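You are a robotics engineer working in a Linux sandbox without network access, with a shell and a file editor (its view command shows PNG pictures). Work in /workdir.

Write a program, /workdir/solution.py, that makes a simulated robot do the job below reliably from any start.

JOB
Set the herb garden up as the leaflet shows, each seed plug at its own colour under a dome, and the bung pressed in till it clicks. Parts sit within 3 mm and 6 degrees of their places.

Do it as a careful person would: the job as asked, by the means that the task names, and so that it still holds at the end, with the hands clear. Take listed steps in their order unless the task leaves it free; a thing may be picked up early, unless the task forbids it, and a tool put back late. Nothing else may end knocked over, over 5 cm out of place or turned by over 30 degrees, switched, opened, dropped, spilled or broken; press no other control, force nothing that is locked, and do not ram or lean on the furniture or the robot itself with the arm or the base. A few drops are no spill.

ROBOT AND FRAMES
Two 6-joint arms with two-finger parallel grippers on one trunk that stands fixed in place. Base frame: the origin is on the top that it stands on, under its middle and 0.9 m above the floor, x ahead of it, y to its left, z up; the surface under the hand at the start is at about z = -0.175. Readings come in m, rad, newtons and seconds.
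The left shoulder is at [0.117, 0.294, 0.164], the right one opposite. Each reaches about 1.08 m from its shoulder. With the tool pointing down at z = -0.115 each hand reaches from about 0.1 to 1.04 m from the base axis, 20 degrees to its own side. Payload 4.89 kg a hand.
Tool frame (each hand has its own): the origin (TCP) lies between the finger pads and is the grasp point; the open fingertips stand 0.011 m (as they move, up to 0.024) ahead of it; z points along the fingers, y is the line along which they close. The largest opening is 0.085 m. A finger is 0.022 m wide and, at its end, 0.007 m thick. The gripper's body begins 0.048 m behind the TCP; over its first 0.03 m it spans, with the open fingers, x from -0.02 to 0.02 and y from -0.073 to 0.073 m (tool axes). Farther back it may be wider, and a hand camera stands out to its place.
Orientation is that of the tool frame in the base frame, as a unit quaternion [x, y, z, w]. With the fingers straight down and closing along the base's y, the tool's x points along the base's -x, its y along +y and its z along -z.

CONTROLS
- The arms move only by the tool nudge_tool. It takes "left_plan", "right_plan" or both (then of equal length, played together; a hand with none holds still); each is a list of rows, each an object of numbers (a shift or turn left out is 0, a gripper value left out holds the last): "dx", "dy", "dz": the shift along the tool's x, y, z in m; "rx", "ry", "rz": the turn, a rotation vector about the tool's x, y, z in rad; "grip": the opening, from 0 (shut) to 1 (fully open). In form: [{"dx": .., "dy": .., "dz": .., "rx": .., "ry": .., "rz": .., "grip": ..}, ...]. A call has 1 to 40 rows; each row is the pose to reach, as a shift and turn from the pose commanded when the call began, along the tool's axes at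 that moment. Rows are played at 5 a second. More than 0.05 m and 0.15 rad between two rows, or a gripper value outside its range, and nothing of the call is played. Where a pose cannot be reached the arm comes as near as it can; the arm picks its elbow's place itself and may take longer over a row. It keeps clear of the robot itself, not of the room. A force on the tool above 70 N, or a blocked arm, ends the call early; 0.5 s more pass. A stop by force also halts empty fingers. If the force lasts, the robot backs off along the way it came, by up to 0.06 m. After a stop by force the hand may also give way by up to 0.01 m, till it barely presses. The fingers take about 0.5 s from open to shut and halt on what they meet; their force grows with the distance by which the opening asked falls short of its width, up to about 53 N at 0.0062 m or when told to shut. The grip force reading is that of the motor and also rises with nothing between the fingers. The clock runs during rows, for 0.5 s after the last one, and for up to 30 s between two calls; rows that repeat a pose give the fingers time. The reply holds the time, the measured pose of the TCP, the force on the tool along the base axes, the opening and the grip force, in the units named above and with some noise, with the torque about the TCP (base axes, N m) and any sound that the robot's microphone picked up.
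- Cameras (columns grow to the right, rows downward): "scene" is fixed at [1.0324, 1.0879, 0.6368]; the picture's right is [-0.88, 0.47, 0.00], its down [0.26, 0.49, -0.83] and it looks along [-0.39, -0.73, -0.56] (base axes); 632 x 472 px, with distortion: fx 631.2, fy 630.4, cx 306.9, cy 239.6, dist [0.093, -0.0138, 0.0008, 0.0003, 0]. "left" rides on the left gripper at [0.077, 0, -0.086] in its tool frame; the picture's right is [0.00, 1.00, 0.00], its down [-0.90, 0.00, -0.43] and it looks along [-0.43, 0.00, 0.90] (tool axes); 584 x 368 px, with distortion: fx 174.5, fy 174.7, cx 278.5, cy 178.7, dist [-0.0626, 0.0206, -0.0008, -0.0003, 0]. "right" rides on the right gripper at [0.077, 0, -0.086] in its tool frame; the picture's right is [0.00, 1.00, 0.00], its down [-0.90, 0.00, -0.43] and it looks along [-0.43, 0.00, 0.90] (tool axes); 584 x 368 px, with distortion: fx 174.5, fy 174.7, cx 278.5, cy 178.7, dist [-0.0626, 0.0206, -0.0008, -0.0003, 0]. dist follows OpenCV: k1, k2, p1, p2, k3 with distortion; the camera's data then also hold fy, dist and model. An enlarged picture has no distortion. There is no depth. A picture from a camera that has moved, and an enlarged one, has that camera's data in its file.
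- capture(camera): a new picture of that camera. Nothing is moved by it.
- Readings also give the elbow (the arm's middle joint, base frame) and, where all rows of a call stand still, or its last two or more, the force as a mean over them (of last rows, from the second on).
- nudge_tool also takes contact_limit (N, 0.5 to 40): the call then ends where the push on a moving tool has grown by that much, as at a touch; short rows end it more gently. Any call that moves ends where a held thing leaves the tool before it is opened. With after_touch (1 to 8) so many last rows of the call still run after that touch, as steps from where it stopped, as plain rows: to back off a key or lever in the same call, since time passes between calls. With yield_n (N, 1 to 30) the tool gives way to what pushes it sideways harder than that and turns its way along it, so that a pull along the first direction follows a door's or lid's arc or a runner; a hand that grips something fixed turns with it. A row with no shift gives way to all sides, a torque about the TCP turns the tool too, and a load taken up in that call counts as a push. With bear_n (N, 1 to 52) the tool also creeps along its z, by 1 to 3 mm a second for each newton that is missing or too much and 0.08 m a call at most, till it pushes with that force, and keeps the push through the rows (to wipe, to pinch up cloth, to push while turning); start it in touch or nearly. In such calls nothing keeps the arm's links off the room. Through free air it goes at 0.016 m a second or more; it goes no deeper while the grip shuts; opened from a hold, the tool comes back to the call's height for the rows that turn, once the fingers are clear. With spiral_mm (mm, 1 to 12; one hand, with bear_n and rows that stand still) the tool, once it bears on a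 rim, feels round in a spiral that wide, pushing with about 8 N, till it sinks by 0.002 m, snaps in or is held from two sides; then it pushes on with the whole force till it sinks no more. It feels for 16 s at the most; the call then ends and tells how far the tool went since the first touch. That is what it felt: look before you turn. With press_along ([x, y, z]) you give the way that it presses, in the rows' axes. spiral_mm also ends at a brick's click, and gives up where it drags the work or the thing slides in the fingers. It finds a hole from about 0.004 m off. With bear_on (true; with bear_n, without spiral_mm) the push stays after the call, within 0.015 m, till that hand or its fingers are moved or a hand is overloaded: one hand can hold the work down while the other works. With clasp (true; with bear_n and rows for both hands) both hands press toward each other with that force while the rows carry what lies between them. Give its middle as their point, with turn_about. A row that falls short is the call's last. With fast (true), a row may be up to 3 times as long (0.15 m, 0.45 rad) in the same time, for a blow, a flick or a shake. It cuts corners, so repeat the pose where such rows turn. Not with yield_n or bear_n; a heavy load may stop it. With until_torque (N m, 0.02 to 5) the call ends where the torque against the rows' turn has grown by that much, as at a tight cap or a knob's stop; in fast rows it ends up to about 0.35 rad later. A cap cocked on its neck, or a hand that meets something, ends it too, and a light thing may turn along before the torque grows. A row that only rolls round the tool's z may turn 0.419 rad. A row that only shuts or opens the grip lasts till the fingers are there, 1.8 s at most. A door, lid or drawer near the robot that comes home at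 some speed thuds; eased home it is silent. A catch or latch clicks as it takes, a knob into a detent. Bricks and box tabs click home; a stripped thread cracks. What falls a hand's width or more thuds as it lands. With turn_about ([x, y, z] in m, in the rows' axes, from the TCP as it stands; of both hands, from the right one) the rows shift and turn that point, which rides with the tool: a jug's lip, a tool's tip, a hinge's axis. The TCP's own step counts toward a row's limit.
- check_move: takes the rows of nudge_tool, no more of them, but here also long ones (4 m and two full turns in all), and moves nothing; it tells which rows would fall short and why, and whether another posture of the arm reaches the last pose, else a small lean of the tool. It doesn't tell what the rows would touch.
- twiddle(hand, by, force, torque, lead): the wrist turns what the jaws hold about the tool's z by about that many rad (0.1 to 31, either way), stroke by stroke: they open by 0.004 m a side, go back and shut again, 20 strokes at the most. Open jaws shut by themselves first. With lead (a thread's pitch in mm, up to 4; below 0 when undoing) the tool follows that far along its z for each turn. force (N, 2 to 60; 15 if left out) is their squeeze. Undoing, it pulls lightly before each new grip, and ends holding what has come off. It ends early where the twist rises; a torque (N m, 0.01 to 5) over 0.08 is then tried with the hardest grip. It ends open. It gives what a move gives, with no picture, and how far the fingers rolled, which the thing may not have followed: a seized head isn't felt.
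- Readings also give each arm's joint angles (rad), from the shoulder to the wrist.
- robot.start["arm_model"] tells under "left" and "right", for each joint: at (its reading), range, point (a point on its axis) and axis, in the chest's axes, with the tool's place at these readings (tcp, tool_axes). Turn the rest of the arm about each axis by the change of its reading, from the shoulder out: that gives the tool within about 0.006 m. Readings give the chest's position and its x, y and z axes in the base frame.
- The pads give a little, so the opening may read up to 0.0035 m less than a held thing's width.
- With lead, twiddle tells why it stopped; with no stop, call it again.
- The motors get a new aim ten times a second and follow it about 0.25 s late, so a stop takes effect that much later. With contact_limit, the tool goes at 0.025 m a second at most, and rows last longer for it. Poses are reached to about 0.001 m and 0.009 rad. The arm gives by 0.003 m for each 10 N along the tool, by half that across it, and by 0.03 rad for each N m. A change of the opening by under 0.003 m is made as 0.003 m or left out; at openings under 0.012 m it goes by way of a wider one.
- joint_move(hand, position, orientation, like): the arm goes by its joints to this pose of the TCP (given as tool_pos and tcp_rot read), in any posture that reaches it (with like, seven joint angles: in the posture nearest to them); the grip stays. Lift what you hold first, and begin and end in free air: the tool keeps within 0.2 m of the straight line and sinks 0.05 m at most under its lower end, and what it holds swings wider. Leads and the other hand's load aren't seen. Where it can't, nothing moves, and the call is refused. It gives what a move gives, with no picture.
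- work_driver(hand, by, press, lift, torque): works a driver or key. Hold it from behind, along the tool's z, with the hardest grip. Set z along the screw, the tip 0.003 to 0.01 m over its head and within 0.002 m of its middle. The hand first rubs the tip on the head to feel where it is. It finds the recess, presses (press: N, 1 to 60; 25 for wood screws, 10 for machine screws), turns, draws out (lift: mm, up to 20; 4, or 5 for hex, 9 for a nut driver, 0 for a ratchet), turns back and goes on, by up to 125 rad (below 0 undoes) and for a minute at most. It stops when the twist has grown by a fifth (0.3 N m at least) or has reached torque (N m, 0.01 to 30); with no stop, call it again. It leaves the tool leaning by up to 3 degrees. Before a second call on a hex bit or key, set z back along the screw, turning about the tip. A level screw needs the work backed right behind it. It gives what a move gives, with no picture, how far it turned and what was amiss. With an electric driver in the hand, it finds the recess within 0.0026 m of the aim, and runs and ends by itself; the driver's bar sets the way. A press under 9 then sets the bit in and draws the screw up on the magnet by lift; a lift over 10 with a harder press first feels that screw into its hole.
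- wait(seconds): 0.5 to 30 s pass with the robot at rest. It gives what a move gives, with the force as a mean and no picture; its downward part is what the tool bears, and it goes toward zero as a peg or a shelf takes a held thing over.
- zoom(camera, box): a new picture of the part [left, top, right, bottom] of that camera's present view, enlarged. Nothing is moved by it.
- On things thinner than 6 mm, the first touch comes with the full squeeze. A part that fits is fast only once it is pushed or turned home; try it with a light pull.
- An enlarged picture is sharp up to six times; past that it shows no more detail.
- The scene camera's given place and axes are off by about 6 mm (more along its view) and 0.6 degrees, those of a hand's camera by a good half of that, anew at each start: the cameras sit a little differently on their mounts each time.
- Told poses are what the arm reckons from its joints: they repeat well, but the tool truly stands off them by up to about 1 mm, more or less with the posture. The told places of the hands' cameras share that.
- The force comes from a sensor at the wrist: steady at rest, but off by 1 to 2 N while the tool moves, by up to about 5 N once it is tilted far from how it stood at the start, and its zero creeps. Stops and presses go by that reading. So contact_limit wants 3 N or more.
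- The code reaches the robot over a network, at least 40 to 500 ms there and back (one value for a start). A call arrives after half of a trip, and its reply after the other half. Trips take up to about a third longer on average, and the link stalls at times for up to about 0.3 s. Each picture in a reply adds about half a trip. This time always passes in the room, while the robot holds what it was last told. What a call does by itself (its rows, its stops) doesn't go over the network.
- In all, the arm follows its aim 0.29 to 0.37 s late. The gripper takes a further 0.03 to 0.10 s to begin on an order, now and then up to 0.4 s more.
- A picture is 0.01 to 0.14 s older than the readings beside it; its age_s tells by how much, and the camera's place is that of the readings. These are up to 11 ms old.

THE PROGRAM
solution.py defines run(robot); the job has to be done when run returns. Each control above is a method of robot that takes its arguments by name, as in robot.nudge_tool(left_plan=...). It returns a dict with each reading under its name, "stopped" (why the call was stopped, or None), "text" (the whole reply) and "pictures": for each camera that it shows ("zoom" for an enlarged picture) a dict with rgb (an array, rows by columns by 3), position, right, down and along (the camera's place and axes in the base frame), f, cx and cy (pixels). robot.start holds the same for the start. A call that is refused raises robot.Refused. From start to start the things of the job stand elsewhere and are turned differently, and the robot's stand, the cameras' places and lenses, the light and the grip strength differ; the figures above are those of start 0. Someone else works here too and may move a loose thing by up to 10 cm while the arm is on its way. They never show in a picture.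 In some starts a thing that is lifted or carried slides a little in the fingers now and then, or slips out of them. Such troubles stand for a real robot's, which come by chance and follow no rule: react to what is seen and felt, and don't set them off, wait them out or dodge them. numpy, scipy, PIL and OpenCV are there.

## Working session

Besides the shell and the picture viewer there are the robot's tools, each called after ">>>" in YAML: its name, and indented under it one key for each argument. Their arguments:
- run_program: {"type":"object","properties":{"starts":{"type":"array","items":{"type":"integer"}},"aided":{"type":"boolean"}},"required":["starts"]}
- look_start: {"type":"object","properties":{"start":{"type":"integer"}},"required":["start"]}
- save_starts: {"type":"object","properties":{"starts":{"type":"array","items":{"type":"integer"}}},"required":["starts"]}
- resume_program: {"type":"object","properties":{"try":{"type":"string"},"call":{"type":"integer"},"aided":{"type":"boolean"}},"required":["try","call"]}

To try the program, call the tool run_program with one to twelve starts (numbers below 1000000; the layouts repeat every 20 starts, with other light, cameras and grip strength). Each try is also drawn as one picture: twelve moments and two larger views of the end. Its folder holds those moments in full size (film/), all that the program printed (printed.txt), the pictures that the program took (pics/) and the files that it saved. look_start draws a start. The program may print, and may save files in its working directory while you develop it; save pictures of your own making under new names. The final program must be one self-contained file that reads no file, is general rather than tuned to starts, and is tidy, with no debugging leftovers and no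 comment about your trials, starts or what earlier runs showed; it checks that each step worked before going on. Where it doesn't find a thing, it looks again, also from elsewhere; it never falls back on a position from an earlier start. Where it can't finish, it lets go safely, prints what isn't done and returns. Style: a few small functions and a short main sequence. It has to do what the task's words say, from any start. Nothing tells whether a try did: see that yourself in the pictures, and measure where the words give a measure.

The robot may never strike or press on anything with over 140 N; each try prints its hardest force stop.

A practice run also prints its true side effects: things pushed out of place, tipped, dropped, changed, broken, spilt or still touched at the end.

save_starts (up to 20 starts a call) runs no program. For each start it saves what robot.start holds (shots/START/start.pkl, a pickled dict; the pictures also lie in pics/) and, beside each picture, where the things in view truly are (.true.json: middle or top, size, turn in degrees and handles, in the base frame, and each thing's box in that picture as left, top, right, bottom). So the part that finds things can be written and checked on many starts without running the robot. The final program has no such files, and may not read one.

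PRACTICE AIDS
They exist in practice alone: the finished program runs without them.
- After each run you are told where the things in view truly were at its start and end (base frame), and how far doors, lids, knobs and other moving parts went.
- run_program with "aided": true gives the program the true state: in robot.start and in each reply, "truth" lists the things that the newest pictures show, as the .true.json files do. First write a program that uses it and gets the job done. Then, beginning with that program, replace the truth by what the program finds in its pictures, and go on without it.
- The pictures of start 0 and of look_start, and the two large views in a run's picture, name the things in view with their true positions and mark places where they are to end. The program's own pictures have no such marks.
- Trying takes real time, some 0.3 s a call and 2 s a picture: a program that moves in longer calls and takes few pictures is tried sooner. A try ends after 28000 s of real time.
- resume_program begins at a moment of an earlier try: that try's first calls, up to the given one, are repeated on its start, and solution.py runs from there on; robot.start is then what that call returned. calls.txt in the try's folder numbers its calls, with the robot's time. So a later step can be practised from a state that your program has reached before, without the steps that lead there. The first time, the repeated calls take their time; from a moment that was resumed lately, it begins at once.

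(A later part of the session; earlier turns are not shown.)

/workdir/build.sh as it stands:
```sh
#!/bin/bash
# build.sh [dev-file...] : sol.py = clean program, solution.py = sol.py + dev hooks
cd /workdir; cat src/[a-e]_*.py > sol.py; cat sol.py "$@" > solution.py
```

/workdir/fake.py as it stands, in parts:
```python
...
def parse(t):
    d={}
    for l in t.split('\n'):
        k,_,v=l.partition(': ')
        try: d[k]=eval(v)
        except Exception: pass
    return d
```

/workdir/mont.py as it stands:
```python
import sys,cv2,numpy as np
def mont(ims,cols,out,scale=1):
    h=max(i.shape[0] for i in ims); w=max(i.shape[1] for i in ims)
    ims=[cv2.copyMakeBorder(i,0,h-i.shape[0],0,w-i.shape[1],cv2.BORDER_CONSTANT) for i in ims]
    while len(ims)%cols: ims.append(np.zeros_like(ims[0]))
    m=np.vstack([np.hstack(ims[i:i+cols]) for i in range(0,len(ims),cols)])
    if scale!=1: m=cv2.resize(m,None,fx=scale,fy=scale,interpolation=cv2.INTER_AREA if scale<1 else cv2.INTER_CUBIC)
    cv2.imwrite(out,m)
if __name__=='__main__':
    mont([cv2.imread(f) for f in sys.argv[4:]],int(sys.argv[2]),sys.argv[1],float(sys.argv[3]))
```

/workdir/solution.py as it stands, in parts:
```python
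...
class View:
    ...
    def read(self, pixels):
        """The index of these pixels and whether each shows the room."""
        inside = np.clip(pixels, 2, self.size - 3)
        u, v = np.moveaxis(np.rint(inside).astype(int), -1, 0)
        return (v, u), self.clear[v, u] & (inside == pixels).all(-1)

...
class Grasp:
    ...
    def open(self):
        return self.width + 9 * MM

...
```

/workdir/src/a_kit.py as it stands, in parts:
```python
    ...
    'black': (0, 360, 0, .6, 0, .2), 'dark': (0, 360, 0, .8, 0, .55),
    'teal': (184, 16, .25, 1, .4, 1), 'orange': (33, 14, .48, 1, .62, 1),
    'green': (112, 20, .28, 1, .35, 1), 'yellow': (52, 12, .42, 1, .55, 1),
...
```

```bash
cd /workdir && cp -r src src_bak_031 && sed -i "s/'orange': (33, 14, .48, 1, .62, 1)/'orange': (38, 19, .4, 1, .62, 1)/" src/a_kit.py && grep -n "'orange': " src/a_kit.py && ./build.sh dev.py && python3 -c "import ast;ast.parse(open('solution.py').read())" && cat sm.py fin.py && df -h . | tail -1
```

```text
82:    'teal': (184, 16, .25, 1, .4, 1), 'orange': (38, 19, .4, 1, .62, 1),
"""sm.py RUN... : short account of a run"""
import sys,re
for r in sys.argv[1:]:
    print('#####',r); cur='';
    for l in open(f'runs/{r}/dev.txt'):
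        l=re.sub(r"(, )?'hardest press[^,]*, trunk or arm so far': '\d+ N', 'stops so far': \d+|(, )?'stops so far': \d+",'',l.rstrip()).replace('!! {}','').replace('np.float64','').replace("!! {'heard': 'thud'}",'')
        if l.startswith('=='): cur=l; n=0; continue
        if 'plan cost' in l: n+=1
        if re.search(r'SEEK|CLOSE|DROP|STUCK|NO PLAN|END|False|Traceback|Error|left the tool|above 70|blocked|spiral',l) or ('plan cost' in l and (n>1 or 'REST' in l or float(l.split()[2])>1)) or ('!!' in l and 'snap' not in l) or (' sits ' in l and n>1):
            if cur: print(cur); cur=''
            print(l[:170])
"""fin.py RUN... : last pictures of runs side by side -> v/a.png"""
import sys,glob,cv2,numpy as np
rows=[]
n=int(sys.argv[1])
for r in sys.argv[2:]:
    ps=sorted(glob.glob(f'runs/{r}/pics/*.png'),key=lambda p:int(p.split('/')[-1].split('_')[0]))[-n:]
    ims=[cv2.imread(p) for p in ps]; ims=[cv2.resize(i,(int(i.shape[1]*380/i.shape[0]),380),interpolation=cv2.INTER_AREA) for i in ims]
    im=np.hstack(ims); cv2.putText(im,r,(5,20),0,.6,(0,255,255),2); rows.append(im)
w=max(r.shape[1] for r in rows); cv2.imwrite('v/a.png',np.vstack([np.pad(r,((0,0),(0,w-r.shape[1]),(0,0))) for r in rows]))
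/dev/vda        252G  3.4G   78G   5% /
```

>>> run_program:
  starts: [76,111,48,54]

```text
start 76: the program ran to its end; ended at 1495 s after 588 calls; force stops 0; side effects: none; picture: runs/032_start76/film.png
truly, at the start (base frame, m): herb garden tank middle [0.565, 0.043, -0.14], turned -26.0 degrees; little water pump middle [0.635, -0.165, -0.149], turned 89.0 degrees; planting deck middle [0.431, -0.262, -0.158], turned 89.0 degrees; black net cup middle [0.404, 0.259, -0.15], turned 90.0 degrees; basil seed plug middle [0.478, 0.387, -0.144], turned 90.0 degrees; clear sprouting dome middle [0.404, 0.451, -0.154], turned 90.0 degrees; black net cup middle [0.404, 0.387, -0.15], turned 90.0 degrees; chive seed plug middle [0.626, 0.387, -0.144], turned 90.0 degrees; clear sprouting dome middle [0.478, 0.259, -0.154], turned 90.0 degrees; black net cup middle [0.478, 0.323, -0.15], turned 90.0 degrees; dill seed plug middle [0.404, 0.323, -0.144], turned 90.0 degrees; clear sprouting dome middle [0.552, 0.387, -0.154], turned 90.0 degrees; black net cup middle [0.478, 0.451, -0.15], turned 90.0 degrees; mint seed plug middle [0.552, 0.323, -0.144], turned 90.0 degrees; clear sprouting dome middle [0.626, 0.259, -0.154], turned 90.0 degrees; black net cup middle [0.552, 0.259, -0.15], turned 90.0 degrees
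truly, at the end (base frame, m): herb garden tank middle [0.565, 0.043, -0.14], turned -26.0 degrees; planting deck middle [0.557, 0.027, -0.1], turned -26.0 degrees; black net cup middle [0.505, 0.022, -0.116], turned 64.0 degrees; basil seed plug middle [0.484, 0.088, -0.106], turned 49.0 degrees; clear sprouting dome middle [0.569, 0.048, -0.087], turned 80.0 degrees; black net cup middle [0.651, 0.008, -0.116], turned 46.0 degrees; chive seed plug middle [0.504, 0.023, -0.106], turned 49.0 degrees; clear sprouting dome middle [0.505, 0.022, -0.087], turned 64.0 degrees; black net cup middle [0.569, 0.048, -0.116], turned 65.0 degrees; dill seed plug middle [0.57, 0.048, -0.106], turned 64.0 degrees; clear sprouting dome middle [0.588, -0.017, -0.087], turned 49.0 degrees; black net cup middle [0.484, 0.088, -0.116], turned 34.0 degrees; mint seed plug middle [0.588, -0.016, -0.106], turned 64.0 degrees; clear sprouting dome middle [0.651, 0.009, -0.087], turned 64.0 degrees; black net cup middle [0.588, -0.017, -0.116], turned 64.0 degrees; thyme seed plug middle [0.651, 0.009, -0.106], turned 51.0 degrees
real 2275 s cpu 316 s

start 111: the program ran to its end; ended at 686 s after 238 calls; force stops 0; side effects: none; picture: runs/032_start111/film.png
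truly, at the start (base frame, m): herb garden tank middle [0.253, 0.08, 0.035], turned 15.0 degrees; little water pump middle [0.207, 0.308, 0.026], turned -92.0 degrees; planting deck middle [0.412, 0.4, 0.017], turned -92.0 degrees; black net cup middle [0.446, -0.109, 0.025], turned -90.0 degrees; basil seed plug middle [0.372, -0.237, 0.031], turned -90.0 degrees; clear sprouting dome middle [0.446, -0.301, 0.021], turned -90.0 degrees; black net cup middle [0.446, -0.237, 0.025], turned -90.0 degrees; chive seed plug middle [0.059, -0.157, 0.027], turned 56.0 degrees; clear sprouting dome middle [0.372, -0.109, 0.021], turned -90.0 degrees; black net cup middle [0.372, -0.173, 0.025], turned -90.0 degrees; dill seed plug middle [0.446, -0.173, 0.031], turned -90.0 degrees; clear sprouting dome middle [0.298, -0.237, 0.021], turned -90.0 degrees; black net cup middle [0.372, -0.301, 0.025], turned -90.0 degrees; mint seed plug middle [0.27, -0.181, 0.031], turned -34.0 degrees; clear sprouting dome middle [0.224, -0.109, 0.021], turned -90.0 degrees; black net cup middle [0.298, -0.109, 0.025], turned -90.0 degrees
truly, at the end (base frame, m): herb garden tank middle [0.253, 0.08, 0.035], turned 15.0 degrees; little water pump middle [0.206, 0.202, 0.022], turned -4.0 degrees; planting deck middle [0.412, 0.4, 0.017], turned -92.0 degrees; black net cup middle [0.446, -0.109, 0.025], turned -90.0 degrees; basil seed plug middle [0.372, -0.237, 0.031], turned -90.0 degrees; clear sprouting dome middle [0.446, -0.301, 0.021], turned -90.0 degrees; black net cup middle [0.446, -0.237, 0.025], turned -90.0 degrees; chive seed plug middle [0.059, -0.157, 0.027], turned 56.0 degrees; clear sprouting dome middle [0.372, -0.109, 0.021], turned -90.0 degrees; black net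 cup middle [0.372, -0.173, 0.025], turned -90.0 degrees; dill seed plug middle [0.446, -0.173, 0.031], turned -90.0 degrees; clear sprouting dome middle [0.298, -0.237, 0.021], turned -90.0 degrees; black net cup middle [0.372, -0.301, 0.025], turned -90.0 degrees; mint seed plug middle [0.27, -0.181, 0.031], turned -34.0 degrees; clear sprouting dome middle [0.224, -0.109, 0.021], turned -90.0 degrees; black net cup middle [0.298, -0.109, 0.025], turned -90.0 degrees
Stopped: no pump was found. Not done: 1 x pump, 1 x deck, 5 x cup, 1 x green, 1 x yellow, 1 x red, 1 x purple, 1 x blue, 5 x dome, 1 x bung, 1 x post, 1 x lamp
real 938 s cpu 254 s

start 48: the program ran to its end; ended at 960 s after 246 calls; force stops 0; side effects: none; picture: runs/032_start48/film.png
truly, at the start (base frame, m): herb garden tank middle [0.518, -0.046, -0.14], turned -17.0 degrees; little water pump middle [0.64, -0.255, -0.149], turned 91.0 degrees; planting deck middle [0.44, -0.359, -0.158], turned 91.0 degrees; black net cup middle [0.404, 0.159, -0.15], turned 90.0 degrees; basil seed plug middle [0.478, 0.287, -0.144], turned 90.0 degrees; clear sprouting dome middle [0.404, 0.351, -0.154], turned 90.0 degrees; black net cup middle [0.404, 0.287, -0.15], turned 90.0 degrees; chive seed plug middle [0.788, 0.261, -0.148], turned 10.0 degrees; clear sprouting dome middle [0.478, 0.159, -0.154], turned 90.0 degrees; black net cup middle [0.478, 0.223, -0.15], turned 90.0 degrees; dill seed plug middle [0.404, 0.223, -0.144], turned 90.0 degrees; clear sprouting dome middle [0.552, 0.287, -0.154], turned 90.0 degrees; black net cup middle [0.478, 0.351, -0.15], turned 90.0 degrees; mint seed plug middle [0.552, 0.223, -0.144], turned 90.0 degrees; clear sprouting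 dome middle [0.626, 0.159, -0.154], turned 90.0 degrees; black net cup middle [0.552, 0.159, -0.15], turned 90.0 degrees
truly, at the end (base frame, m): herb garden tank middle [0.517, -0.046, -0.14], turned -17.0 degrees; little water pump middle [0.454, -0.044, -0.141], turned -15.0 degrees; planting deck middle [0.511, -0.061, -0.1], turned -17.0 degrees; black net cup middle [0.404, 0.159, -0.15], turned 90.0 degrees; basil seed plug middle [0.478, 0.287, -0.144], turned 90.0 degrees; clear sprouting dome middle [0.404, 0.351, -0.154], turned 90.0 degrees; black net cup middle [0.404, 0.287, -0.15], turned 90.0 degrees; chive seed plug middle [0.788, 0.261, -0.148], turned 10.0 degrees; clear sprouting dome middle [0.478, 0.159, -0.154], turned 90.0 degrees; black net cup middle [0.478, 0.223, -0.15], turned 90.0 degrees; dill seed plug middle [0.404, 0.223, -0.144], turned 90.0 degrees; clear sprouting dome middle [0.552, 0.287, -0.154], turned 90.0 degrees; black net cup middle [0.478, 0.351, -0.15], turned 90.0 degrees; mint seed plug middle [0.552, 0.223, -0.144], turned 90.0 degrees; clear sprouting dome middle [0.626, 0.159, -0.154], turned 90.0 degrees; black net cup middle [0.552, 0.159, -0.15], turned 90.0 degrees
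Stopped: no cup was found. Not done: 5 x cup, 1 x green, 1 x yellow, 1 x red, 1 x purple, 1 x blue, 5 x dome, 1 x bung, 1 x post, 1 x lamp
real 1444 s cpu 448 s

start 54: the program ran to its end; ended at 1291 s after 528 calls; force stops 0; side effects: none; picture: runs/032_start54/film.png
truly, at the start (base frame, m): herb garden tank middle [0.552, -0.05, -0.14], turned 117.0 degrees; little water pump middle [0.618, -0.258, -0.149], turned 93.0 degrees; planting deck middle [0.422, -0.368, -0.158], turned 93.0 degrees; black net cup middle [0.404, 0.159, -0.15], turned 90.0 degrees; basil seed plug middle [0.478, 0.287, -0.144], turned 90.0 degrees; clear sprouting dome middle [0.404, 0.351, -0.154], turned 90.0 degrees; black net cup middle [0.404, 0.287, -0.15], turned 90.0 degrees; chive seed plug middle [0.74, 0.227, -0.148], turned -11.0 degrees; clear sprouting dome middle [0.478, 0.159, -0.154], turned 90.0 degrees; black net cup middle [0.478, 0.223, -0.15], turned 90.0 degrees; dill seed plug middle [0.404, 0.223, -0.144], turned 90.0 degrees; clear sprouting dome middle [0.552, 0.287, -0.154], turned 90.0 degrees; black net cup middle [0.478, 0.351, -0.15], turned 90.0 degrees; mint seed plug middle [0.552, 0.223, -0.144], turned 90.0 degrees; clear sprouting dome middle [0.626, 0.159, -0.154], turned 90.0 degrees; black net cup middle [0.552, 0.159, -0.15], turned 90.0 degrees
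truly, at the end (base frame, m): herb garden tank middle [0.552, -0.05, -0.14], turned 117.0 degrees; little water pump middle [0.594, -0.096, -0.141], turned 164.0 degrees; planting deck middle [0.568, -0.043, -0.1], turned 117.0 degrees; black net cup middle [0.571, 0.01, -0.116], turned 74.0 degrees; basil seed plug middle [0.589, -0.136, -0.106], turned 58.0 degrees; clear sprouting dome middle [0.589, -0.136, -0.087], turned 40.0 degrees; black net cup middle [0.547, -0.054, -0.116], turned 57.0 degrees; chive seed plug middle [0.612, -0.072, -0.106], turned -44.0 degrees; clear sprouting dome middle [0.613, -0.072, -0.087], turned 43.0 degrees; black net cup middle [0.506, 0.028, -0.116], turned 72.0 degrees; dill seed plug middle [0.547, -0.054, -0.106], turned 71.0 degrees; clear sprouting dome middle [0.572, 0.009, -0.087], turned 72.0 degrees; black net cup middle [0.589, -0.136, -0.116], turned 40.0 degrees; mint seed plug middle [0.571, 0.01, -0.106], turned 57.0 degrees; clear sprouting dome middle [0.506, 0.028, -0.087], turned 72.0 degrees; black net cup middle [0.612, -0.072, -0.116], turned 74.0 degrees
real 1976 s cpu 269 s
```

```bash
cd /workdir && cut -c1-200 runs/032_start111/dev.txt | head -90
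```

```text
  cast [0.99 1.   1.01] means [112, 149, 120, 146]
  fit true_camera tank [6, 7, 8, 9] (257.3 62.9 0.1) y15 t0.0 s0.70 moved [-0.5 -0.4 2.0] [0.0 0.0 0.4] cal [1.9 0.0 -2.8 -1.5 -1.5 -2.3]
  cast [0.99 1.01 1.  ] means [117, 115, 120, 155]
  fit true_camera tank [10, 11, 12, 13] (258.3 63.1 0.2) y16 t0.0 s0.73 moved [1.0 0.2 0.1] [0.0 0.0 0.5] cal [-0.3 -0.7 -1.6 2.4 -0.7 -0.6]
  fit survey leaflet [0, 1, 2, 3, 4, 5] (497.0 -101.3 -0.7) y-90 t59.3 s0.69 moved [-0.1 0.4 -1.8] [0.0 0.1 0.3] 
== pump (-60, 0, 12) cpu 77 call 47
  loose deck (411.7 399.6 1.4) y-92 t0.0 0.52
  loose dome (222.8 -303.9 2.3) y0 t0.0 0.47
  loose dome (298.0 -240.1 4.5) y0 t0.0 0.51
  loose cup (447.0 -237.1 4.7) y0 t0.0 0.74
  loose cup (298.0 -110.0 4.3) y0 t0.0 0.77
  loose cup (446.2 -109.1 0.6) y0 t0.0 0.78
  loose cup (373.3 -301.6 4.3) y0 t0.0 0.82
  loose cup (372.6 -173.4 4.0) y0 t0.0 0.83
  loose dome (447.2 -300.9 3.4) y0 t0.0 0.59
  loose bung (246.3 -60.2 3.1) y0 t0.0 0.37
  loose green (372.9 -237.5 3.4) y0 t0.0 0.81
  loose yellow (443.7 -175.7 2.7) y0 t0.0 0.54
  loose blue (270.2 -182.2 3.6) y0 t0.0 0.58
  loose dome (237.4 152.8 2.7) y0 t0.0 0.44
  loose dome (370.9 -109.6 3.3) y0 t0.0 0.66
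  loose dome (223.2 -108.9 4.2) y0 t0.0 0.69
  loose pump (205.8 307.8 0.8) y0 t0.0 0.81
  loose post (267.9 304.8 3.8) y-3 t0.0 0.58
  loose lamp (186.1 443.8 2.8) y88 t0.0 0.35
  loose lamp (329.9 437.6 3.3) y-92 t0.0 0.64
  loose leaflet (497.0 -101.3 -0.7) y-90 t59.3 0.69
  loose lee (497.0 -101.3 -0.7) y-90 t0.2 0
  plan cost 0.87 left (205.8 307.8 0.8) y0 t0.0 tool [205.8 293.9 41.2] y-90 l46 of 1 REST [129.0 202.8 40.5] y-0 l46
  fit inspect pump [17] (206.3 308.8 1.5) y0 t0.0 s0.73 moved [0.5 1.0 0.7] [0.0 0.0 0.0] 
  #55 t188 left contact_limit=4 [206.5 294.8 42.1] F [1.2 0.2 -0.3] open 40.8 0.1  
  #56 t190 left  [206.5 294.6 42.3] F [1.2 0.0 0.1] open 32.0 22.2  
  #59 t200 left contact_limit=4 [129.0 202.7 38.4] F [1.9 -1.5 -0.2] open 32.0 21.8 touch 
  #60 t202 left  [128.9 202.7 38.4] F [1.7 -1.3 -0.5] open 40.8 0.2  
  fit recheck dome [18, 19] (236.9 151.5 4.1) y0 t0.0 s0.18 moved [-0.5 -1.2 1.3] [0.0 0.0 0.0] 
  SEEK 0 pump [18, 19] [114.9 202.4 20.7] t2 0.70 | [113.4 201.6 18.3] t170 0.55
    CLOSE 1 pump [20] [114.4 202.0 21.7] t2 0.74 | [114.4 202.0 21.7] t2 0.74
  plan cost 0.41 right (113.6 201.9 0.3) y-0 t2.2 tool [117.6 199.8 44.1] y-45 l11 of 1 
  fit inspect pump [21] (115.6 202.2 -0.8) y-0 t2.2 s0.72 moved [1.9 0.3 -1.0] [0.0 -0.0 -0.0] 
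  #80 t282 right contact_limit=4 [120.0 200.0 42.8] F [-0.6 0.9 0.8] open 40.8 0.1  
  #81 t284 right  [119.9 200.0 43.0] F [-0.5 0.9 0.8] open 26.8 0.0  
  #82 t286 right  [119.9 200.0 42.9] F [-0.6 0.8 0.8] open 40.8 0.0  
  #85 t292 right  [148.2 195.3 396.8] F [-0.5 0.9 0.2] open 40.8 0.0  !! {'right hand out of reach, approached as far as the arm can': 'row 10 (row 10: the arm would meet the other arm; short by 0.033
  #86 t294 left  [333.6 765.0 401.0] F [0.4 -0.4 0.0] open 40.8 0.2  !! {'left hand out of reach, approached as far as the arm can': 'row 3 (row 3: the arm would meet the other arm; short by 0.027 m a
  #87 t296 right  [149.1 194.8 396.7] F [-0.6 1.0 0.4] open 40.8 0.0  !! {'right hand out of reach, approached as far as the arm can': 'row 3 (row 3: the arm would meet the other arm; short by 0.031 m
  #88 t297 left  [333.6 765.0 401.0] F [0.2 -0.2 0.1] open 40.8 0.0  !! {'left hand out of reach, approached as far as the arm can': 'row 3 (row 3: the arm would meet the other arm; short by 0.03 m an
  #89 t299 right  [149.1 194.9 396.7] F [-0.2 1.0 0.4] open 40.8 0.1  !! {'right hand out of reach, approached as far as the arm can': 'row 3 (row 3: the arm would meet the other arm; short by 0.033 m
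  #90 t301 left  [333.6 765.0 401.0] F [0.3 -0.2 0.2] open 40.8 0.0  !! {'left hand out of reach, approached as far as the arm can': 'row 3 (row 3: the arm would meet the other arm; short by 0.03 m an
  #91 t302 right  [149.1 194.9 396.7] F [-0.4 1.2 0.3] open 40.8 0.0  !! {'right hand out of reach, approached as far as the arm can': 'row 3 (row 3: the arm would meet the other arm; short by 0.033 m
  #92 t304 left  [333.6 765.0 401.0] F [0.3 -0.3 0.0] open 40.8 0.1  !! {'left hand out of reach, approached as far as the arm can': 'row 3 (row 3: the arm would meet the other arm; short by 0.029 m a
  SEEK 2 pump [] 
  #93 t306 right  [149.1 194.9 396.7] F [-0.5 1.0 0.3] open 40.8 0.0  !! {'right hand out of reach, approached as far as the arm can': 'row 3 (row 3: the arm would meet the other arm; short by 0.033 m
  #94 t308 left  [333.6 765.0 401.0] F [0.3 -0.4 0.1] open 40.8 0.1  !! {'left hand out of reach, approached as far as the arm can': 'row 3 (row 3: the arm would meet the other arm; short by 0.028 m a
  #95 t309 right  [149.1 194.9 396.7] F [-0.6 1.2 0.3] open 40.8 0.1  !! {'right hand out of reach, approached as far as the arm can': 'row 3 (row 3: the arm would meet the other arm; short by 0.033 m
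  #96 t311 left  [333.6 765.0 401.0] F [0.4 -0.4 0.1] open 40.8 0.1  !! {'left hand out of reach, approached as far as the arm can': 'row 3 (row 3: the arm would meet the other arm; short by 0.029 m a
  #97 t312 right  [149.1 194.9 396.7] F [-0.5 0.9 0.3] open 40.8 0.1  !! {'right hand out of reach, approached as far as the arm can': 'row 3 (row 3: the arm would meet the other arm; short by 0.033 m
  #98 t314 left  [333.6 765.0 401.0] F [0.2 -0.5 0.1] open 40.8 0.0  !! {'left hand out of reach, approached as far as the arm can': 'row 3 (row 3: the arm would meet the other arm; short by 0.029 m a
  #99 t317 right  [149.1 194.9 396.7] F [-0.8 1.0 0.4] open 40.8 0.1  !! {'right hand out of reach, approached as far as the arm can': 'row 3 (row 3: the arm would meet the other arm; short by 0.033 m
  #100 t319 left  [333.6 765.0 401.0] F [0.3 -0.3 0.2] open 40.8 0.0  !! {'left hand out of reach, approached as far as the arm can': 'row 3 (row 3: the arm would meet the other arm; short by 0.033 m 
  #101 t320 right  [149.1 194.9 396.7] F [-0.5 1.1 0.4] open 40.8 0.1  !! {'right hand out of reach, approached as far as the arm can': 'row 3 (row 3: the arm would meet the other arm; short by 0.033 
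  #102 t322 left  [333.6 765.0 401.0] F [0.2 -0.4 0.1] open 40.8 0.0  !! {'left hand out of reach, approached as far as the arm can': 'row 3 (row 3: the arm would meet the other arm; short by 0.031 m 
  #103 t324 right  [149.1 194.8 396.7] F [-0.7 1.1 0.5] open 40.8 0.0  !! {'right hand out of reach, approached as far as the arm can': 'row 3 (row 3: the arm would meet the other arm; short by 0.033 
  #104 t325 left  [333.6 765.0 401.0] F [0.3 -0.3 0.0] open 40.8 0.1  !! {'left hand out of reach, approached as far as the arm can': 'row 3 (row 3: the arm would meet the other arm; short by 0.032 m 
  #105 t327 right  [149.1 194.9 396.7] F [-0.5 1.1 0.4] open 40.8 0.0  !! {'right hand out of reach, approached as far as the arm can': 'row 3 (row 3: the arm would meet the other arm; short by 0.033 
  #106 t330 left  [438.7 710.5 388.5] F [0.0 0.3 0.1] open 40.8 0.1  !! {'left hand out of reach, approached as far as the arm can': 'row 9 (row 9: the arm would meet the other arm; short by 0.019 m a
  #107 t332 right  [149.1 194.9 396.7] F [-0.5 1.4 0.4] open 40.8 0.1  !! {'right hand out of reach, approached as far as the arm can': 'row 3 (row 3: the arm would meet the other arm; short by 0.033 
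  #108 t333 left  [438.5 710.6 388.5] F [0.2 0.4 0.0] open 40.8 0.1  !! {'left hand out of reach, approached as far as the arm can': 'row 3 (row 3: the arm would meet the other arm; short by 0.02 m an
  #109 t335 right  [149.1 194.8 396.7] F [-0.4 1.5 0.4] open 40.8 0.0  !! {'right hand out of reach, approached as far as the arm can': 'row 3 (row 3: the arm would meet the other arm; short by 0.034 
  #110 t336 left  [438.5 710.6 388.5] F [-0.2 0.1 0.3] open 40.8 0.1  !! {'left hand out of reach, approached as far as the arm can': 'row 3 (row 3: the arm would meet the other arm; short by 0.02 m a
  #111 t338 right  [149.1 194.8 396.7] F [-0.4 1.2 0.3] open 40.8 0.0  !! {'right hand out of reach, approached as far as the arm can': 'row 3 (row 3: the arm would meet the other arm; short by 0.033 
  #112 t339 left  [438.5 710.6 388.5] F [-0.1 0.3 0.2] open 40.8 0.1  !! {'left hand out of reach, approached as far as the arm can': 'row 3 (row 3: the arm would meet the other arm; short by 0.025 m 
  #113 t341 right  [149.1 194.8 396.7] F [-0.6 1.2 0.4] open 40.8 0.2  !! {'right hand out of reach, approached as far as the arm can': 'row 3 (row 3: the arm would meet the other arm; short by 0.033 
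  #114 t342 left  [438.5 710.6 388.5] F [0.0 0.3 0.1] open 40.8 0.0  !! {'left hand out of reach, approached as far as the arm can': 'row 3 (row 3: the arm would meet the other arm; short by 0.027 m a
  #115 t344 right  [149.1 194.8 396.7] F [-0.4 1.1 0.2] open 40.8 0.0  !! {'right hand out of reach, approached as far as the arm can': 'row 3 (row 3: the arm would meet the other arm; short by 0.033 
  #116 t346 left  [438.5 710.6 388.5] F [0.1 0.2 0.1] open 40.8 0.0  !! {'left hand out of reach, approached as far as the arm can': 'row 3 (row 3: the arm would meet the other arm; short by 0.026 m a
  #117 t347 right  [149.1 194.8 396.7] F [-0.7 1.1 0.3] open 40.8 0.0  !! {'right hand out of reach, approached as far as the arm can': 'row 3 (row 3: the arm would meet the other arm; short by 0.033 
  #118 t351 left  [623.7 529.5 335.2] F [0.1 0.0 0.3] open 40.8 0.0  !! {'left hand out of reach, approached as far as the arm can': 'row 14 (row 14: the arm would meet the other arm; short by 0.006 m
  #119 t353 right  [160.0 190.9 398.0] F [-0.4 1.1 0.6] open 40.8 0.1  !! {'right hand out of reach, approached as far as the arm can': 'row 3 (row 3: the arm would meet the other arm; short by 0.022 
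  #120 t354 left  [642.9 498.5 328.0] F [-0.2 0.2 0.1] open 40.8 0.0  !! {'left hand out of reach, approached as far as the arm can': 'row 4 (row 4: the arm would meet the other arm; short by 0.012 m 
  #121 t356 right  [159.8 191.0 398.0] F [-0.8 1.2 0.4] open 40.8 0.2  !! {'right hand out of reach, approached as far as the arm can': 'row 3 (row 3: the arm would meet the other arm; short by 0.032 
  #122 t357 left  [642.8 498.8 328.2] F [-0.2 0.4 -0.2] open 40.8 0.1  !! {'left hand out of reach, approached as far as the arm can': 'row 3 (row 3: the arm would meet the other arm; short by 0.027 m
  #123 t359 left  [642.8 498.8 328.2] F [0.0 0.2 -0.1] open 40.8 0.1  !! {'left hand out of reach, approached as far as the arm can': 'row 1 (row 1: the arm would meet the other arm; short by 0.024 m 
  #124 t360 right  [159.8 191.0 398.0] F [-0.6 1.1 0.7] open 40.8 0.0  !! {'right hand out of reach, approached as far as the arm can': 'row 1 (row 1: the arm would meet the other arm; short by 0.015 
  #125 t362 left  [642.8 498.8 328.2] F [0.0 0.3 -0.1] open 40.8 0.1  !! {'left hand out of reach, approached as far as the arm can': 'row 1 (row 1: the arm would meet the other arm; short by 0.024 m 
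  #126 t363 right  [159.8 191.0 398.0] F [-0.7 1.1 0.5] open 40.8 0.0  !! {'right hand out of reach, approached as far as the arm can': 'row 1 (row 1: the arm would meet the other arm; short by 0.015 
  #127 t364 left  [642.8 498.8 328.2] F [-0.1 0.2 -0.1] open 40.8 0.0  !! {'left hand out of reach, approached as far as the arm can': 'row 1 (row 1: the arm would meet the other arm; short by 0.024 m
  #128 t365 right  [159.8 191.0 398.0] F [-0.6 1.1 0.7] open 40.8 0.1  !! {'right hand out of reach, approached as far as the arm can': 'row 1 (row 1: the arm would meet the other arm; short by 0.015 
  #129 t367 right  [159.8 191.0 398.0] F [-0.5 1.3 0.6] open 40.8 0.1  !! {'right hand out of reach, approached as far as the arm can': 'row 3 (row 3: the arm would meet the other arm; short by 0.032 
  #130 t368 left  [642.8 498.8 328.2] F [0.0 0.3 0.0] open 40.8 0.0  !! {'left hand out of reach, approached as far as the arm can': 'row 3 (row 3: the arm would meet the other arm; short by 0.026 m a
  #131 t370 right  [159.8 191.0 398.0] F [-0.6 1.3 0.5] open 40.8 0.1  !! {'right hand out of reach, approached as far as the arm can': 'row 3 (row 3: the arm would meet the other arm; short by 0.032 
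```

```bash
cd /workdir && cut -c1-200 runs/032_start48/dev.txt | head -110; cat dv.py
```

```text
  cast [0.97 0.97 1.06] means [112, 128, 140, 160]
  fit true_camera tank [6, 7, 8, 9] (512.5 -62.5 -176.1) y-17 t0.0 s0.73 moved [-3.6 4.9 -1.8] [0.0 0.0 0.1] cal [-2.1 -3.5 3.7 5.9 -3.2 4.4]
  #29 t91 right  [477.3 -164.3 57.6] F [-0.2 -0.1 0.5] open 85.3 0.0  
  #36 t107 right  [525.7 -80.1 90.0] F [0.1 0.8 0.2] open 85.3 0.0  
  cast [0.92 1.   1.08] means [114, 125, 118, 145]
  fit true_camera tank [10, 11, 12, 13] (512.9 -62.2 -175.0) y-17 t0.0 s0.72 moved [0.4 0.3 1.1] [0.0 0.0 -0.2] cal [0.7 -1.5 0.4 1.7 8.9 5.5]
  fit survey leaflet [0, 1, 2, 3, 4, 5] (676.5 175.7 -181.4) y90 t59.3 s0.26 moved [-0.8 -2.6 -2.8] [-0.0 0.8 -0.4] 
== pump (-60, 0, 12) cpu 74 call 41
  loose deck (439.1 -358.6 -172.9) y91 t0.0 0.52
  loose lamp (522.2 -392.7 -173.0) y90 t0.0 0.41
  loose purple (788.5 260.1 -174.3) y0 t0.0 0.4
  loose pump (640.5 -254.1 -173.6) y0 t0.0 0.75
  loose bung (715.7 -375.0 -172.6) y0 t0.0 0.84
  loose post (578.7 -256.0 -172.4) y4 t0.0 0.66
  loose leaflet (676.5 175.7 -181.4) y90 t59.3 0.26
  loose lee (676.5 175.7 -181.4) y90 t0.8 0
  plan cost 0.19 right (640.5 -254.1 -173.6) y0 t0.0 tool [640.5 -254.1 -131.3] y-45 l0 of 1 
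  fit inspect pump [16] (640.4 -256.1 -173.5) y0 t0.0 s0.75 moved [-0.1 -2.0 0.1] [0.0 0.0 0.0] 
  #49 t166 right contact_limit=4 [640.2 -256.5 -105.9] F [-0.4 -0.5 1.3] open 41.2 0.1 touch 
  plan cost 0.24 right (640.4 -256.1 -173.5) y0 t0.0 tool [642.7 -253.8 -129.6] y45 l10 of 1 
  fit inspect pump [17] (648.0 -255.4 -173.2) y0 t0.0 s0.16 moved [7.6 0.6 0.3] [0.0 0.0 0.0] 
  plan cost 0.44 right (612.1 -265.5 -173.1) y0 t0.0 tool [616.8 -270.2 -128.1] y135 l-20 of 1 
  fit inspect pump [19] (611.4 -264.8 -172.0) y0 t0.0 s0.72 moved [-0.7 0.8 1.1] [0.0 0.0 0.0] 
  #62 t195 right contact_limit=4 [616.1 -269.4 -126.5] F [0.3 0.8 0.2] open 41.2 0.1  
  #63 t197 right  [616.1 -269.4 -126.5] F [0.3 0.8 0.4] open 31.9 31.5  
  #66 t208 right contact_limit=6 [449.5 -47.8 -81.9] F [-0.1 -0.4 0.2] open 31.9 31.7  
  hold pump [20] (455.5 -44.9 -126.9) y-107 t0.1 s0.68 moved [0.0 -0.3 1.0] [-0.1 -0.3 -0.1]
  #69 t212 right contact_limit=8 [449.7 -48.1 -104.8] F [-0.1 -0.2 0.5] open 31.9 31.4  
  #73 t219 right contact_limit=5 [449.4 -47.5 -118.5] F [0.1 -0.8 1.1] open 31.9 31.2 touch 
  eased pump True off [-0.1 0.3 0.1]
  #74 t220 right  [449.4 -47.6 -118.6] F [-0.1 -0.9 0.8] open 40.9 0.1  
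  fit sits_right pump [21] (454.4 -44.6 -162.9) y-17 t0.6 s0.71 moved [-1.1 0.2 0.1] [-0.3 0.5 0.0] 
  fit sits_right pump [21] (454.8 -44.5 -163.0) y-17 t0.0 s0.72 moved [0.4 0.1 0.0] [0.0 0.0 0.0] 
  sits pump True in tank (-60.8 0.1 12.0) y0 t0.0
  fit regard tank [22] (516.1 -63.2 -175.0) y-17 t0.0 s0.57 moved [-0.5 0.2 0.0] [0.0 0.0 -0.3] 
  fit regard tank [22] (516.3 -63.3 -175.0) y-17 t0.0 s0.56 moved [0.2 -0.1 0.0] [0.0 0.0 0.0] 
== deck (0, 0, 62) cpu 84 call 80
  plan cost 0.62 right (439.1 -358.6 -172.9) y91 t0.0 tool [478.8 -358.1 -138.5] y1 l32 of 1 
  fit inspect deck [23] (439.8 -358.7 -172.3) y91 t0.0 s0.84 moved [0.8 -0.1 0.6] [0.0 0.0 0.0] 
  #87 t250 right contact_limit=4 [479.0 -358.4 -137.5] F [0.5 1.2 -0.6] open 20.9 0.0  
  #88 t252 right  [479.0 -358.4 -137.5] F [0.1 1.6 -0.5] open 11.9 47.7  
  #91 t261 right contact_limit=6 [504.8 -101.4 -44.8] F [0.1 0.5 -0.8] open 11.9 47.8  
  hold deck [24] (516.2 -63.7 -79.1) y-17 t0.5 s0.74 moved [-0.7 -0.5 1.1] [0.4 0.2 -0.1]
  #94 t266 right contact_limit=8 [505.7 -100.5 -66.7] F [0.3 0.6 -0.6] open 11.9 47.9  
  #98 t272 right contact_limit=5 [506.2 -100.1 -72.5] F [-0.3 0.6 0.3] open 11.9 48.4 touch 
  #99 t275 right contact_limit=10 [506.0 -100.4 -75.4] F [0.1 0.5 0.6] open 11.9 48.2 touch 
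  #100 t284 right bear_n=10 spiral_mm=3 [500.3 -98.5 -79.9] F [0.3 1.1 0.4] open 11.9 47.9 it sank and bears again, or is held from two sides !! {'the right tool went since the first touch': [-0.0059,
  eased deck True off [-5.5 1.5 -0.9]
  #101 t286 right  [500.4 -98.6 -79.9] F [0.4 0.8 0.3] open 21.2 0.0  
  fit sits_right deck [25] (511.2 -61.6 -112.6) y-17 t0.1 s0.84 moved [-5.1 1.7 0.4] [0.1 0.0 -0.1] 
  fit sits_right deck [25] (511.2 -61.4 -113.0) y-17 t0.0 s0.84 moved [-0.0 0.2 0.0] [0.0 0.0 -0.2] 
  sits deck True in tank (0.0 -0.0 62.0) y-0 t0.0
  fit regard deck [26] (511.4 -61.1 -113.0) y-17 t0.0 s0.81 moved [0.0 0.0 0.0] [0.0 0.0 -0.0] 
  fit regard tank [26] (511.8 -61.7 -175.0) y-17 t0.0 s0.83 moved [0.4 -0.6 0.0] [0.0 0.0 -0.0] 
  colours ('green', 'yellow', 'red', 'purple', 'blue')
== cup (-92, 24, -24) cpu 88 call 106
  fit recheck post [38, 39] (578.5 -256.7 -171.5) y1 t0.0 s0.65 moved [-0.2 -0.6 0.9] [0.0 0.0 -3.5] 
  SEEK 0 cup [38, 39] [594.6 -190.4 -152.6] t123 0.16 | [581.3 -350.4 -153.1] t65 0.10
    CLOSE 1 cup [40, 41] [601.7 -181.4 -130.9] t47 0.13 | [594.6 -165.0 -94.9] t72 0.13
  SEEK 2 cup [42, 43] [651.2 -218.7 -143.3] t113 0.17 | [572.0 -169.4 -98.6] t135 0.13
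    CLOSE 3 cup [44, 45] [621.7 -227.7 -150.3] t85 0.08 | [632.0 -229.6 -154.1] t54 0.06
  SEEK 4 cup [46, 47] [378.7 -243.2 -154.7] t169 0.25 | [269.4 -125.2 -154.3] t91 0.14
    CLOSE 5 cup [48, 49] [384.3 -243.7 -151.1] t148 0.20 | [383.6 -244.3 -147.5] t161 0.19
  fit recheck bung [50, 51] (715.1 -374.5 -174.7) y0 t0.0 s0.79 moved [-0.6 0.4 -2.1] [0.0 0.0 0.0] 
  SEEK 6 cup [50, 51] [607.6 -150.1 -146.6] t152 0.22 | [727.1 -378.8 -133.0] t120 0.12
    CLOSE 7 cup [52, 53] [594.5 -135.2 -145.7] t134 0.27 | [605.7 -140.0 -151.3] t154 0.27
  #172 t628 left  [823.4 203.8 27.3] F [-1.3 -0.2 1.0] open 85.3 0.0  
  fit recheck purple [54, 55] (788.1 260.5 -175.5) y0 t0.0 s0.68 moved [-0.4 0.3 -1.2] [0.0 0.0 0.0] 
  SEEK 8 cup [54, 55] [730.9 154.7 -146.1] t6 0.03
  fit recheck lamp [56, 57] (524.2 -392.5 -171.2) y91 t0.0 s0.69 moved [2.0 0.2 1.8] [0.0 0.0 0.5] 
  SEEK 9 cup [56, 57] [656.6 -571.9 -146.2] t125 0.31 | [649.7 -574.8 -134.6] t151 0.21
    CLOSE 10 cup [58, 59] [652.7 -579.1 -146.3] t133 0.26 | [652.6 -579.5 -145.1] t142 0.25
    CLOSE 11 cup [60, 61] [585.1 -524.2 -154.0] t162 0.13 | [561.6 -525.6 -147.5] t120 0.13
    CLOSE 12 cup [62, 63] [534.4 -585.3 -138.2] t134 0.14 | [531.0 -587.7 -150.5] t104 0.13
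  SEEK 13 cup [64] [988.0 -206.1 -148.1] t151 0.43 | [986.4 -215.0 -144.6] t135 0.21
    CLOSE 14 cup [65] 
    CLOSE 15 cup [66, 67] 
  SEEK 16 cup [68, 69] [408.4 -618.2 -146.1] t127 0.19 | [407.2 -620.2 -150.2] t121 0.13
    CLOSE 17 cup [70, 71] [431.0 -625.7 -138.1] t140 0.16 | [430.3 -629.4 -138.0] t138 0.16
  fit recheck bung [72, 73] (716.1 -375.0 -175.4) y0 t0.0 s0.81 moved [1.0 -0.4 -0.7] [0.0 0.0 0.0] 
  SEEK 18 cup [72, 73] [618.6 -574.1 -132.7] t133 0.26 | [649.7 -574.3 -132.9] t125 0.24
    CLOSE 19 cup [74, 75] [634.7 -581.7 -147.9] t111 0.18 | [627.9 -580.6 -135.2] t152 0.17
    CLOSE 20 cup [76, 77] [662.5 -605.7 -135.3] t109 0.18 | [663.3 -601.0 -137.4] t174 0.16
  #227 t888 left  [837.7 358.9 27.0] F [-1.2 -1.7 1.1] open 85.3 0.0  
  fit recheck purple [78, 79] (788.4 260.6 -176.0) y0 t0.0 s0.73 moved [0.3 0.1 -0.5] [0.0 0.0 0.0] 
  SEEK 21 cup [78, 79] [719.0 354.7 -140.0] t2 0.06
  SEEK 22 cup [80, 81] [786.1 252.0 -139.1] t99 0.04 | [807.1 257.6 -153.4] t107 0.03
  #237 t927 left  [492.1 332.9 225.2] F [1.1 0.3 0.9] open 85.3 0.1  
  SEEK 23 cup [82, 83] [977.5 -420.7 -154.1] t89 0.06 | [945.6 -438.5 -148.7] t135 0.05
END t 959 tank (511.8 -61.7 -175.0) y-17 t0.0
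import numpy as np, cv2, pickle, json, time
from sol import *
from mont import mont
def tool_of(d,h):
    T=np.eye(4); T[:3,:3]=Rotation.from_quat(d[h+'_tcp_rot']).as_matrix(); T[:3,3]=d[h+'_tool_pos']; return T
def mkview(pic,tool,op,cal=None,cast=None):
    v=View(pic,tool,op,np.zeros(6) if cal is None else cal,np.ones(3) if cast is None else cast); v.rgb=pic['rgb']; return v
def draw(v,things,sc=1,others=(),mask=True,lab=True):
    im=np.ascontiguousarray(v.rgb[...,::-1])
    if mask:
        c,_=cv2.findContours(v.clear.astype(np.uint8),cv2.RETR_LIST,cv2.CHAIN_APPROX_NONE); im=cv2.drawContours(im.copy(),c,-1,(255,255,0),1)
    im=cv2.resize(im,None,fx=sc,fy=sc,interpolation=cv2.INTER_CUBIC)
    for t in things:
        P=v.edges(t,[o for o in others if o is not t])[0]; U=v.project(P)
        for u in U:
            if abs(u).max()<3000: cv2.circle(im,(int(((u[0]+.5)*sc-.5)*16),int(((u[1]+.5)*sc-.5)*16)),12,(255,0,255),-1,cv2.LINE_AA,4)
        u=v.project(t.pose[:3,3])*sc
        if lab and abs(u).max()<3000: cv2.putText(im,'%s %.2f'%(t.kind[:4],t.score),(int(u[0])+8,int(u[1])),0,0.4,(0,255,255),1,cv2.LINE_AA)
    return im
NAMES={'herb garden tank':'tank','little water pump':'pump','planting deck':'deck','black net cup':'cup','clear sprouting dome':'dome','basil seed plug':'green','dill seed plug':'yellow','thyme seed plug':'red','chive seed plug':'purple','mint seed plug':'blue'}
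def truth_things(T):
    out=[]
    for t in T:
        k=NAMES.get(t['name'])
        if k:
            p=frame([*t['centre'][:2],t['foot_top_z'][0]],(0,0,np.radians(t['yaw'])))
            if k=='tank': p=p@frame((0,-.017,0))
            out.append(Thing(k,p))
    return out
def yaw_of(p): return np.degrees(np.arctan2(p[1,0],p[0,0]))
import glob
class Log:
    def __init__(s,run):
        s.dir=glob.glob(f'/workdir/runs/{run}*')[0]; s.L=pickle.load(open(s.dir+'/log.pkl','rb')); s.V=s.L['views']; s.fits=s.L['fits']
        s.cal={h:np.zeros(6) for h in('left','right')}
        s.cast={h:np.ones(3) for h in('left','right')}
        for v in s.V: s.cal[v['hand']]=v['cal']; s.cast[v['hand']]=v.get('cast',np.ones(3))
    def view(s,i,cal='last'):
        d=s.V[i]; pic=dict(d['pic'],rgb=cv2.imdecode(d['png'],1))
        c=s.cal[d['hand']].copy() if isinstance(cal,str) else (np.zeros(6) if cal is None else cal)
        v=mkview(pic,d['tool'],d['opening'],c,s.cast[d['hand']]); v.id=i; v.hand=d['hand']; v.tool=d['tool']; v.truth=truth_things(d['truth'] or []) if d.get('truth') else []; return v

def recal(L,TT):
    """calibrate offline from views 6..13 with the tank started at its true pose"""
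    for idx in ((6,7,8,9),(10,11,12,13)):
        h=L.V[idx[0]]['hand']; c=np.zeros(6); vs=[L.view(i,c) for i in idx]; t=Thing('tank',TT[0].pose.copy())
        fit(t,vs,(12,8,5,3,2,1.5,1),STANDING*(1,1,1,1,1,1),camera=c); L.cal[h]=c; print(h,(c*1000).round(1),round(t.score,2),((t.pose-TT[0].pose)[:3,3]*1000).round(1))
def truth0(r):
    n=int(r.split('start')[1])%20
    return truth_things(json.load(open(f'/workdir/shots/{n}/pics/000_scene.true.json'))['things'])

from scipy.optimize import least_squares
import sol
def tune(kind,build,p0,items,widths,free=(1,1,0,0,0,1),quiet=False):
    """items: list of (pose, views, others). Fits shape params (dict) and poses together."""
    keys=list(p0); p=np.array([p0[k] for k in keys],float); free=np.flatnonzero(free); poses=[it[0].copy() for it in items]
    mk=lambda p: build(type('P',(),dict(zip(keys,p))))
    for w in widths:
        SHAPES[kind]=mk(p); M=[]
        for n,(pose,it) in enumerate(zip(poses,items)):
            t=Thing(kind,pose)
            for v in it[1]:
                pts,px,nr,wt=v.match(t,w*MM,it[2] if len(it)>2 else ())
                if not len(pts): continue
                eye=carry(inverse(pose),v.pose[:3,3]); rows=t.shape.edges(eye)[:,:3]
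                idx=np.linalg.norm(pts[:,None]-rows,axis=2).argmin(1); M.append((n,v,eye,idx,px,nr,np.sqrt(wt),rows))
        # linearise the shape
        D=[]
        for j in range(len(p)):
            q=p.copy(); q[j]+=1e-3; sh=mk(q); d=[]
            for m in M:
                r=sh.edges(m[2])[:,:3]; near=np.linalg.norm(m[7][m[3]][:,None]-r,axis=2).argmin(1); e=(r[near]-m[7][m[3]])/1e-3; e[np.linalg.norm(e,axis=1)>.02]=0; d.append(e)
            D.append(d)
        def mv(x,n):
            u=np.zeros(6); u[free]=x[len(p)+n*len(free):][:len(free)]; return poses[n]@frame(u[:3]*MM,u[3:]*.01)
        def res(x):
            out=[]
            for i,(n,v,eye,idx,px,nr,wt,rows) in enumerate(M):
                P=rows[idx]+sum(D[j][i]*x[j] for j in range(len(p))); out.append(((v.project(carry(mv(x,n),P))-px)*nr).sum(1)*wt)
            return np.concatenate(out+[x*.05])
        r=least_squares(res,np.zeros(len(p)+len(items)*len(free)),loss='cauchy',f_scale=max(.6,.15*w*MM/items[0][1][0].pixel(poses[0][:3,3])),max_nfev=8)
        poses=[mv(r.x,n) for n in range(len(items))]; p=p+r.x[:len(p)]
    SHAPES[kind]=mk(p); print(kind,{k:round(float(x),2) for k,x in zip(keys,p)},'med res',np.median(abs(r.fun)).round(2))
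    return [Thing(kind,q,judge(Thing(kind,q),it[1])) for q,it in zip(poses,items)]
def crop(v,things,size=460,k=.7,on=None,show=True):
    U=v.project((on or things[0]).points()); c=(U.min(0)+U.max(0))/2; h=np.ptp(U,axis=0).max()*k
    sc=size/(2*h); im=draw(v,things if show else [],sc,mask=False,lab=False); im=cv2.copyMakeBorder(im,900,900,900,900,0)
    x,y=np.clip((c-h)*sc+900,0,None).astype(int); return im[y:y+size,x:x+size].copy()
```

```bash
cd /workdir && python3 sm.py 032_start76 032_start54
```

```text
##### 032_start76
== cup (-92, 24, -24) cpu 87 call 97
  plan cost 0.01 left (477.7 452.1 -172.2) y0 t0.0 tool [477.7 452.1 -115.2] y30 l0 of 5
  sits cup True in tank (-91.7 23.3 38.0) y-0 t0.0
== cup (92, 24, -24) cpu 114 call 151
  plan cost 0.02 left (424.6 366.5 -172.0) y0 t0.0 tool [424.6 366.5 -115.0] y15 l0 of 3
  sits cup True in tank (92.1 23.1 38.0) y-0 t0.0
== bung (100, -38, 0) cpu 196 call 442
  plan cost 0.50 right (690.9 -340.0 -171.4) y0 t0.0 tool [690.9 -340.0 -134.3] y-0 l0 of 1
  SEEK 0 bung [77, 78] [693.8 -343.1 -164.5] t3 0.53 | [692.5 -343.4 -162.8] t13 0.48
    CLOSE 1 bung [79, 80] [693.7 -343.2 -163.7] t90 0.51 | [693.0 -343.2 -163.4] t92 0.49
  plan cost 0.97 right (682.5 -342.4 -163.7) y-6 t89.5 tool [711.6 -344.5 -148.0] y-4 l46 of 1 REST [431.8 -217.0 -141.2] y90 l-44
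  SEEK 2 bung [82, 83] [431.4 -201.0 -159.8] t1 0.52 | [431.3 -200.7 -160.3] t12 0.43
    CLOSE 3 bung [84, 85] [430.8 -200.4 -160.7] t0 0.70 | [430.8 -200.4 -160.8] t0 0.70
  plan cost 0.13 right (430.9 -200.3 -171.9) y-103 t0.4 tool [430.7 -200.5 -134.8] y17 l-0 of 1
  sits bung True in tank (100.3 -38.9 62.0) y-0 t0.0
== lamp (0, 0, 125) cpu 279 call 532
  #542 t1358 right  [527.5 -274.4 -53.3] F [-0.1 -0.6 -0.4] open 20.9 0.0 the held thing left the tool 
  SEEK 4 lamp [93, 94] [524.3 -296.4 -158.0] t0 0.74 | [524.3 -296.4 -158.0] t0 0.74
    CLOSE 5 lamp [95, 96] [524.6 -296.7 -157.4] t1 0.68 | [524.6 -296.7 -157.5] t1 0.68
  plan cost 0.06 right (482.2 -298.1 -169.9) y92 t0.7 tool [482.6 -298.2 -141.4] y2 l1 of 1
  sits lamp True in tank (0.2 78.5 170.0) y-0 t0.0
END t 1495 tank (556.8 28.1 -174.8) y-26 t0.0
##### 032_start54
== cup (92, 24, -24) cpu 108 call 143
  SEEK 0 cup [31, 32] [449.6 231.9 -149.6] t1 0.79 | [452.2 232.2 -152.9] t11 0.66
    CLOSE 1 cup [33, 34] [449.1 232.1 -149.7] t0 0.74 | [449.1 232.1 -149.6] t1 0.73
  plan cost 0.07 left (449.1 232.0 -170.3) y-103 t0.2 tool [449.2 232.2 -113.3] y-13 l0 of 3
  sits cup True in tank (90.7 23.1 38.0) y-0 t0.0
== lamp (0, 0, 125) cpu 266 call 497
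END t 1290 tank (567.8 -42.0 -174.9) y117 t0.0
```

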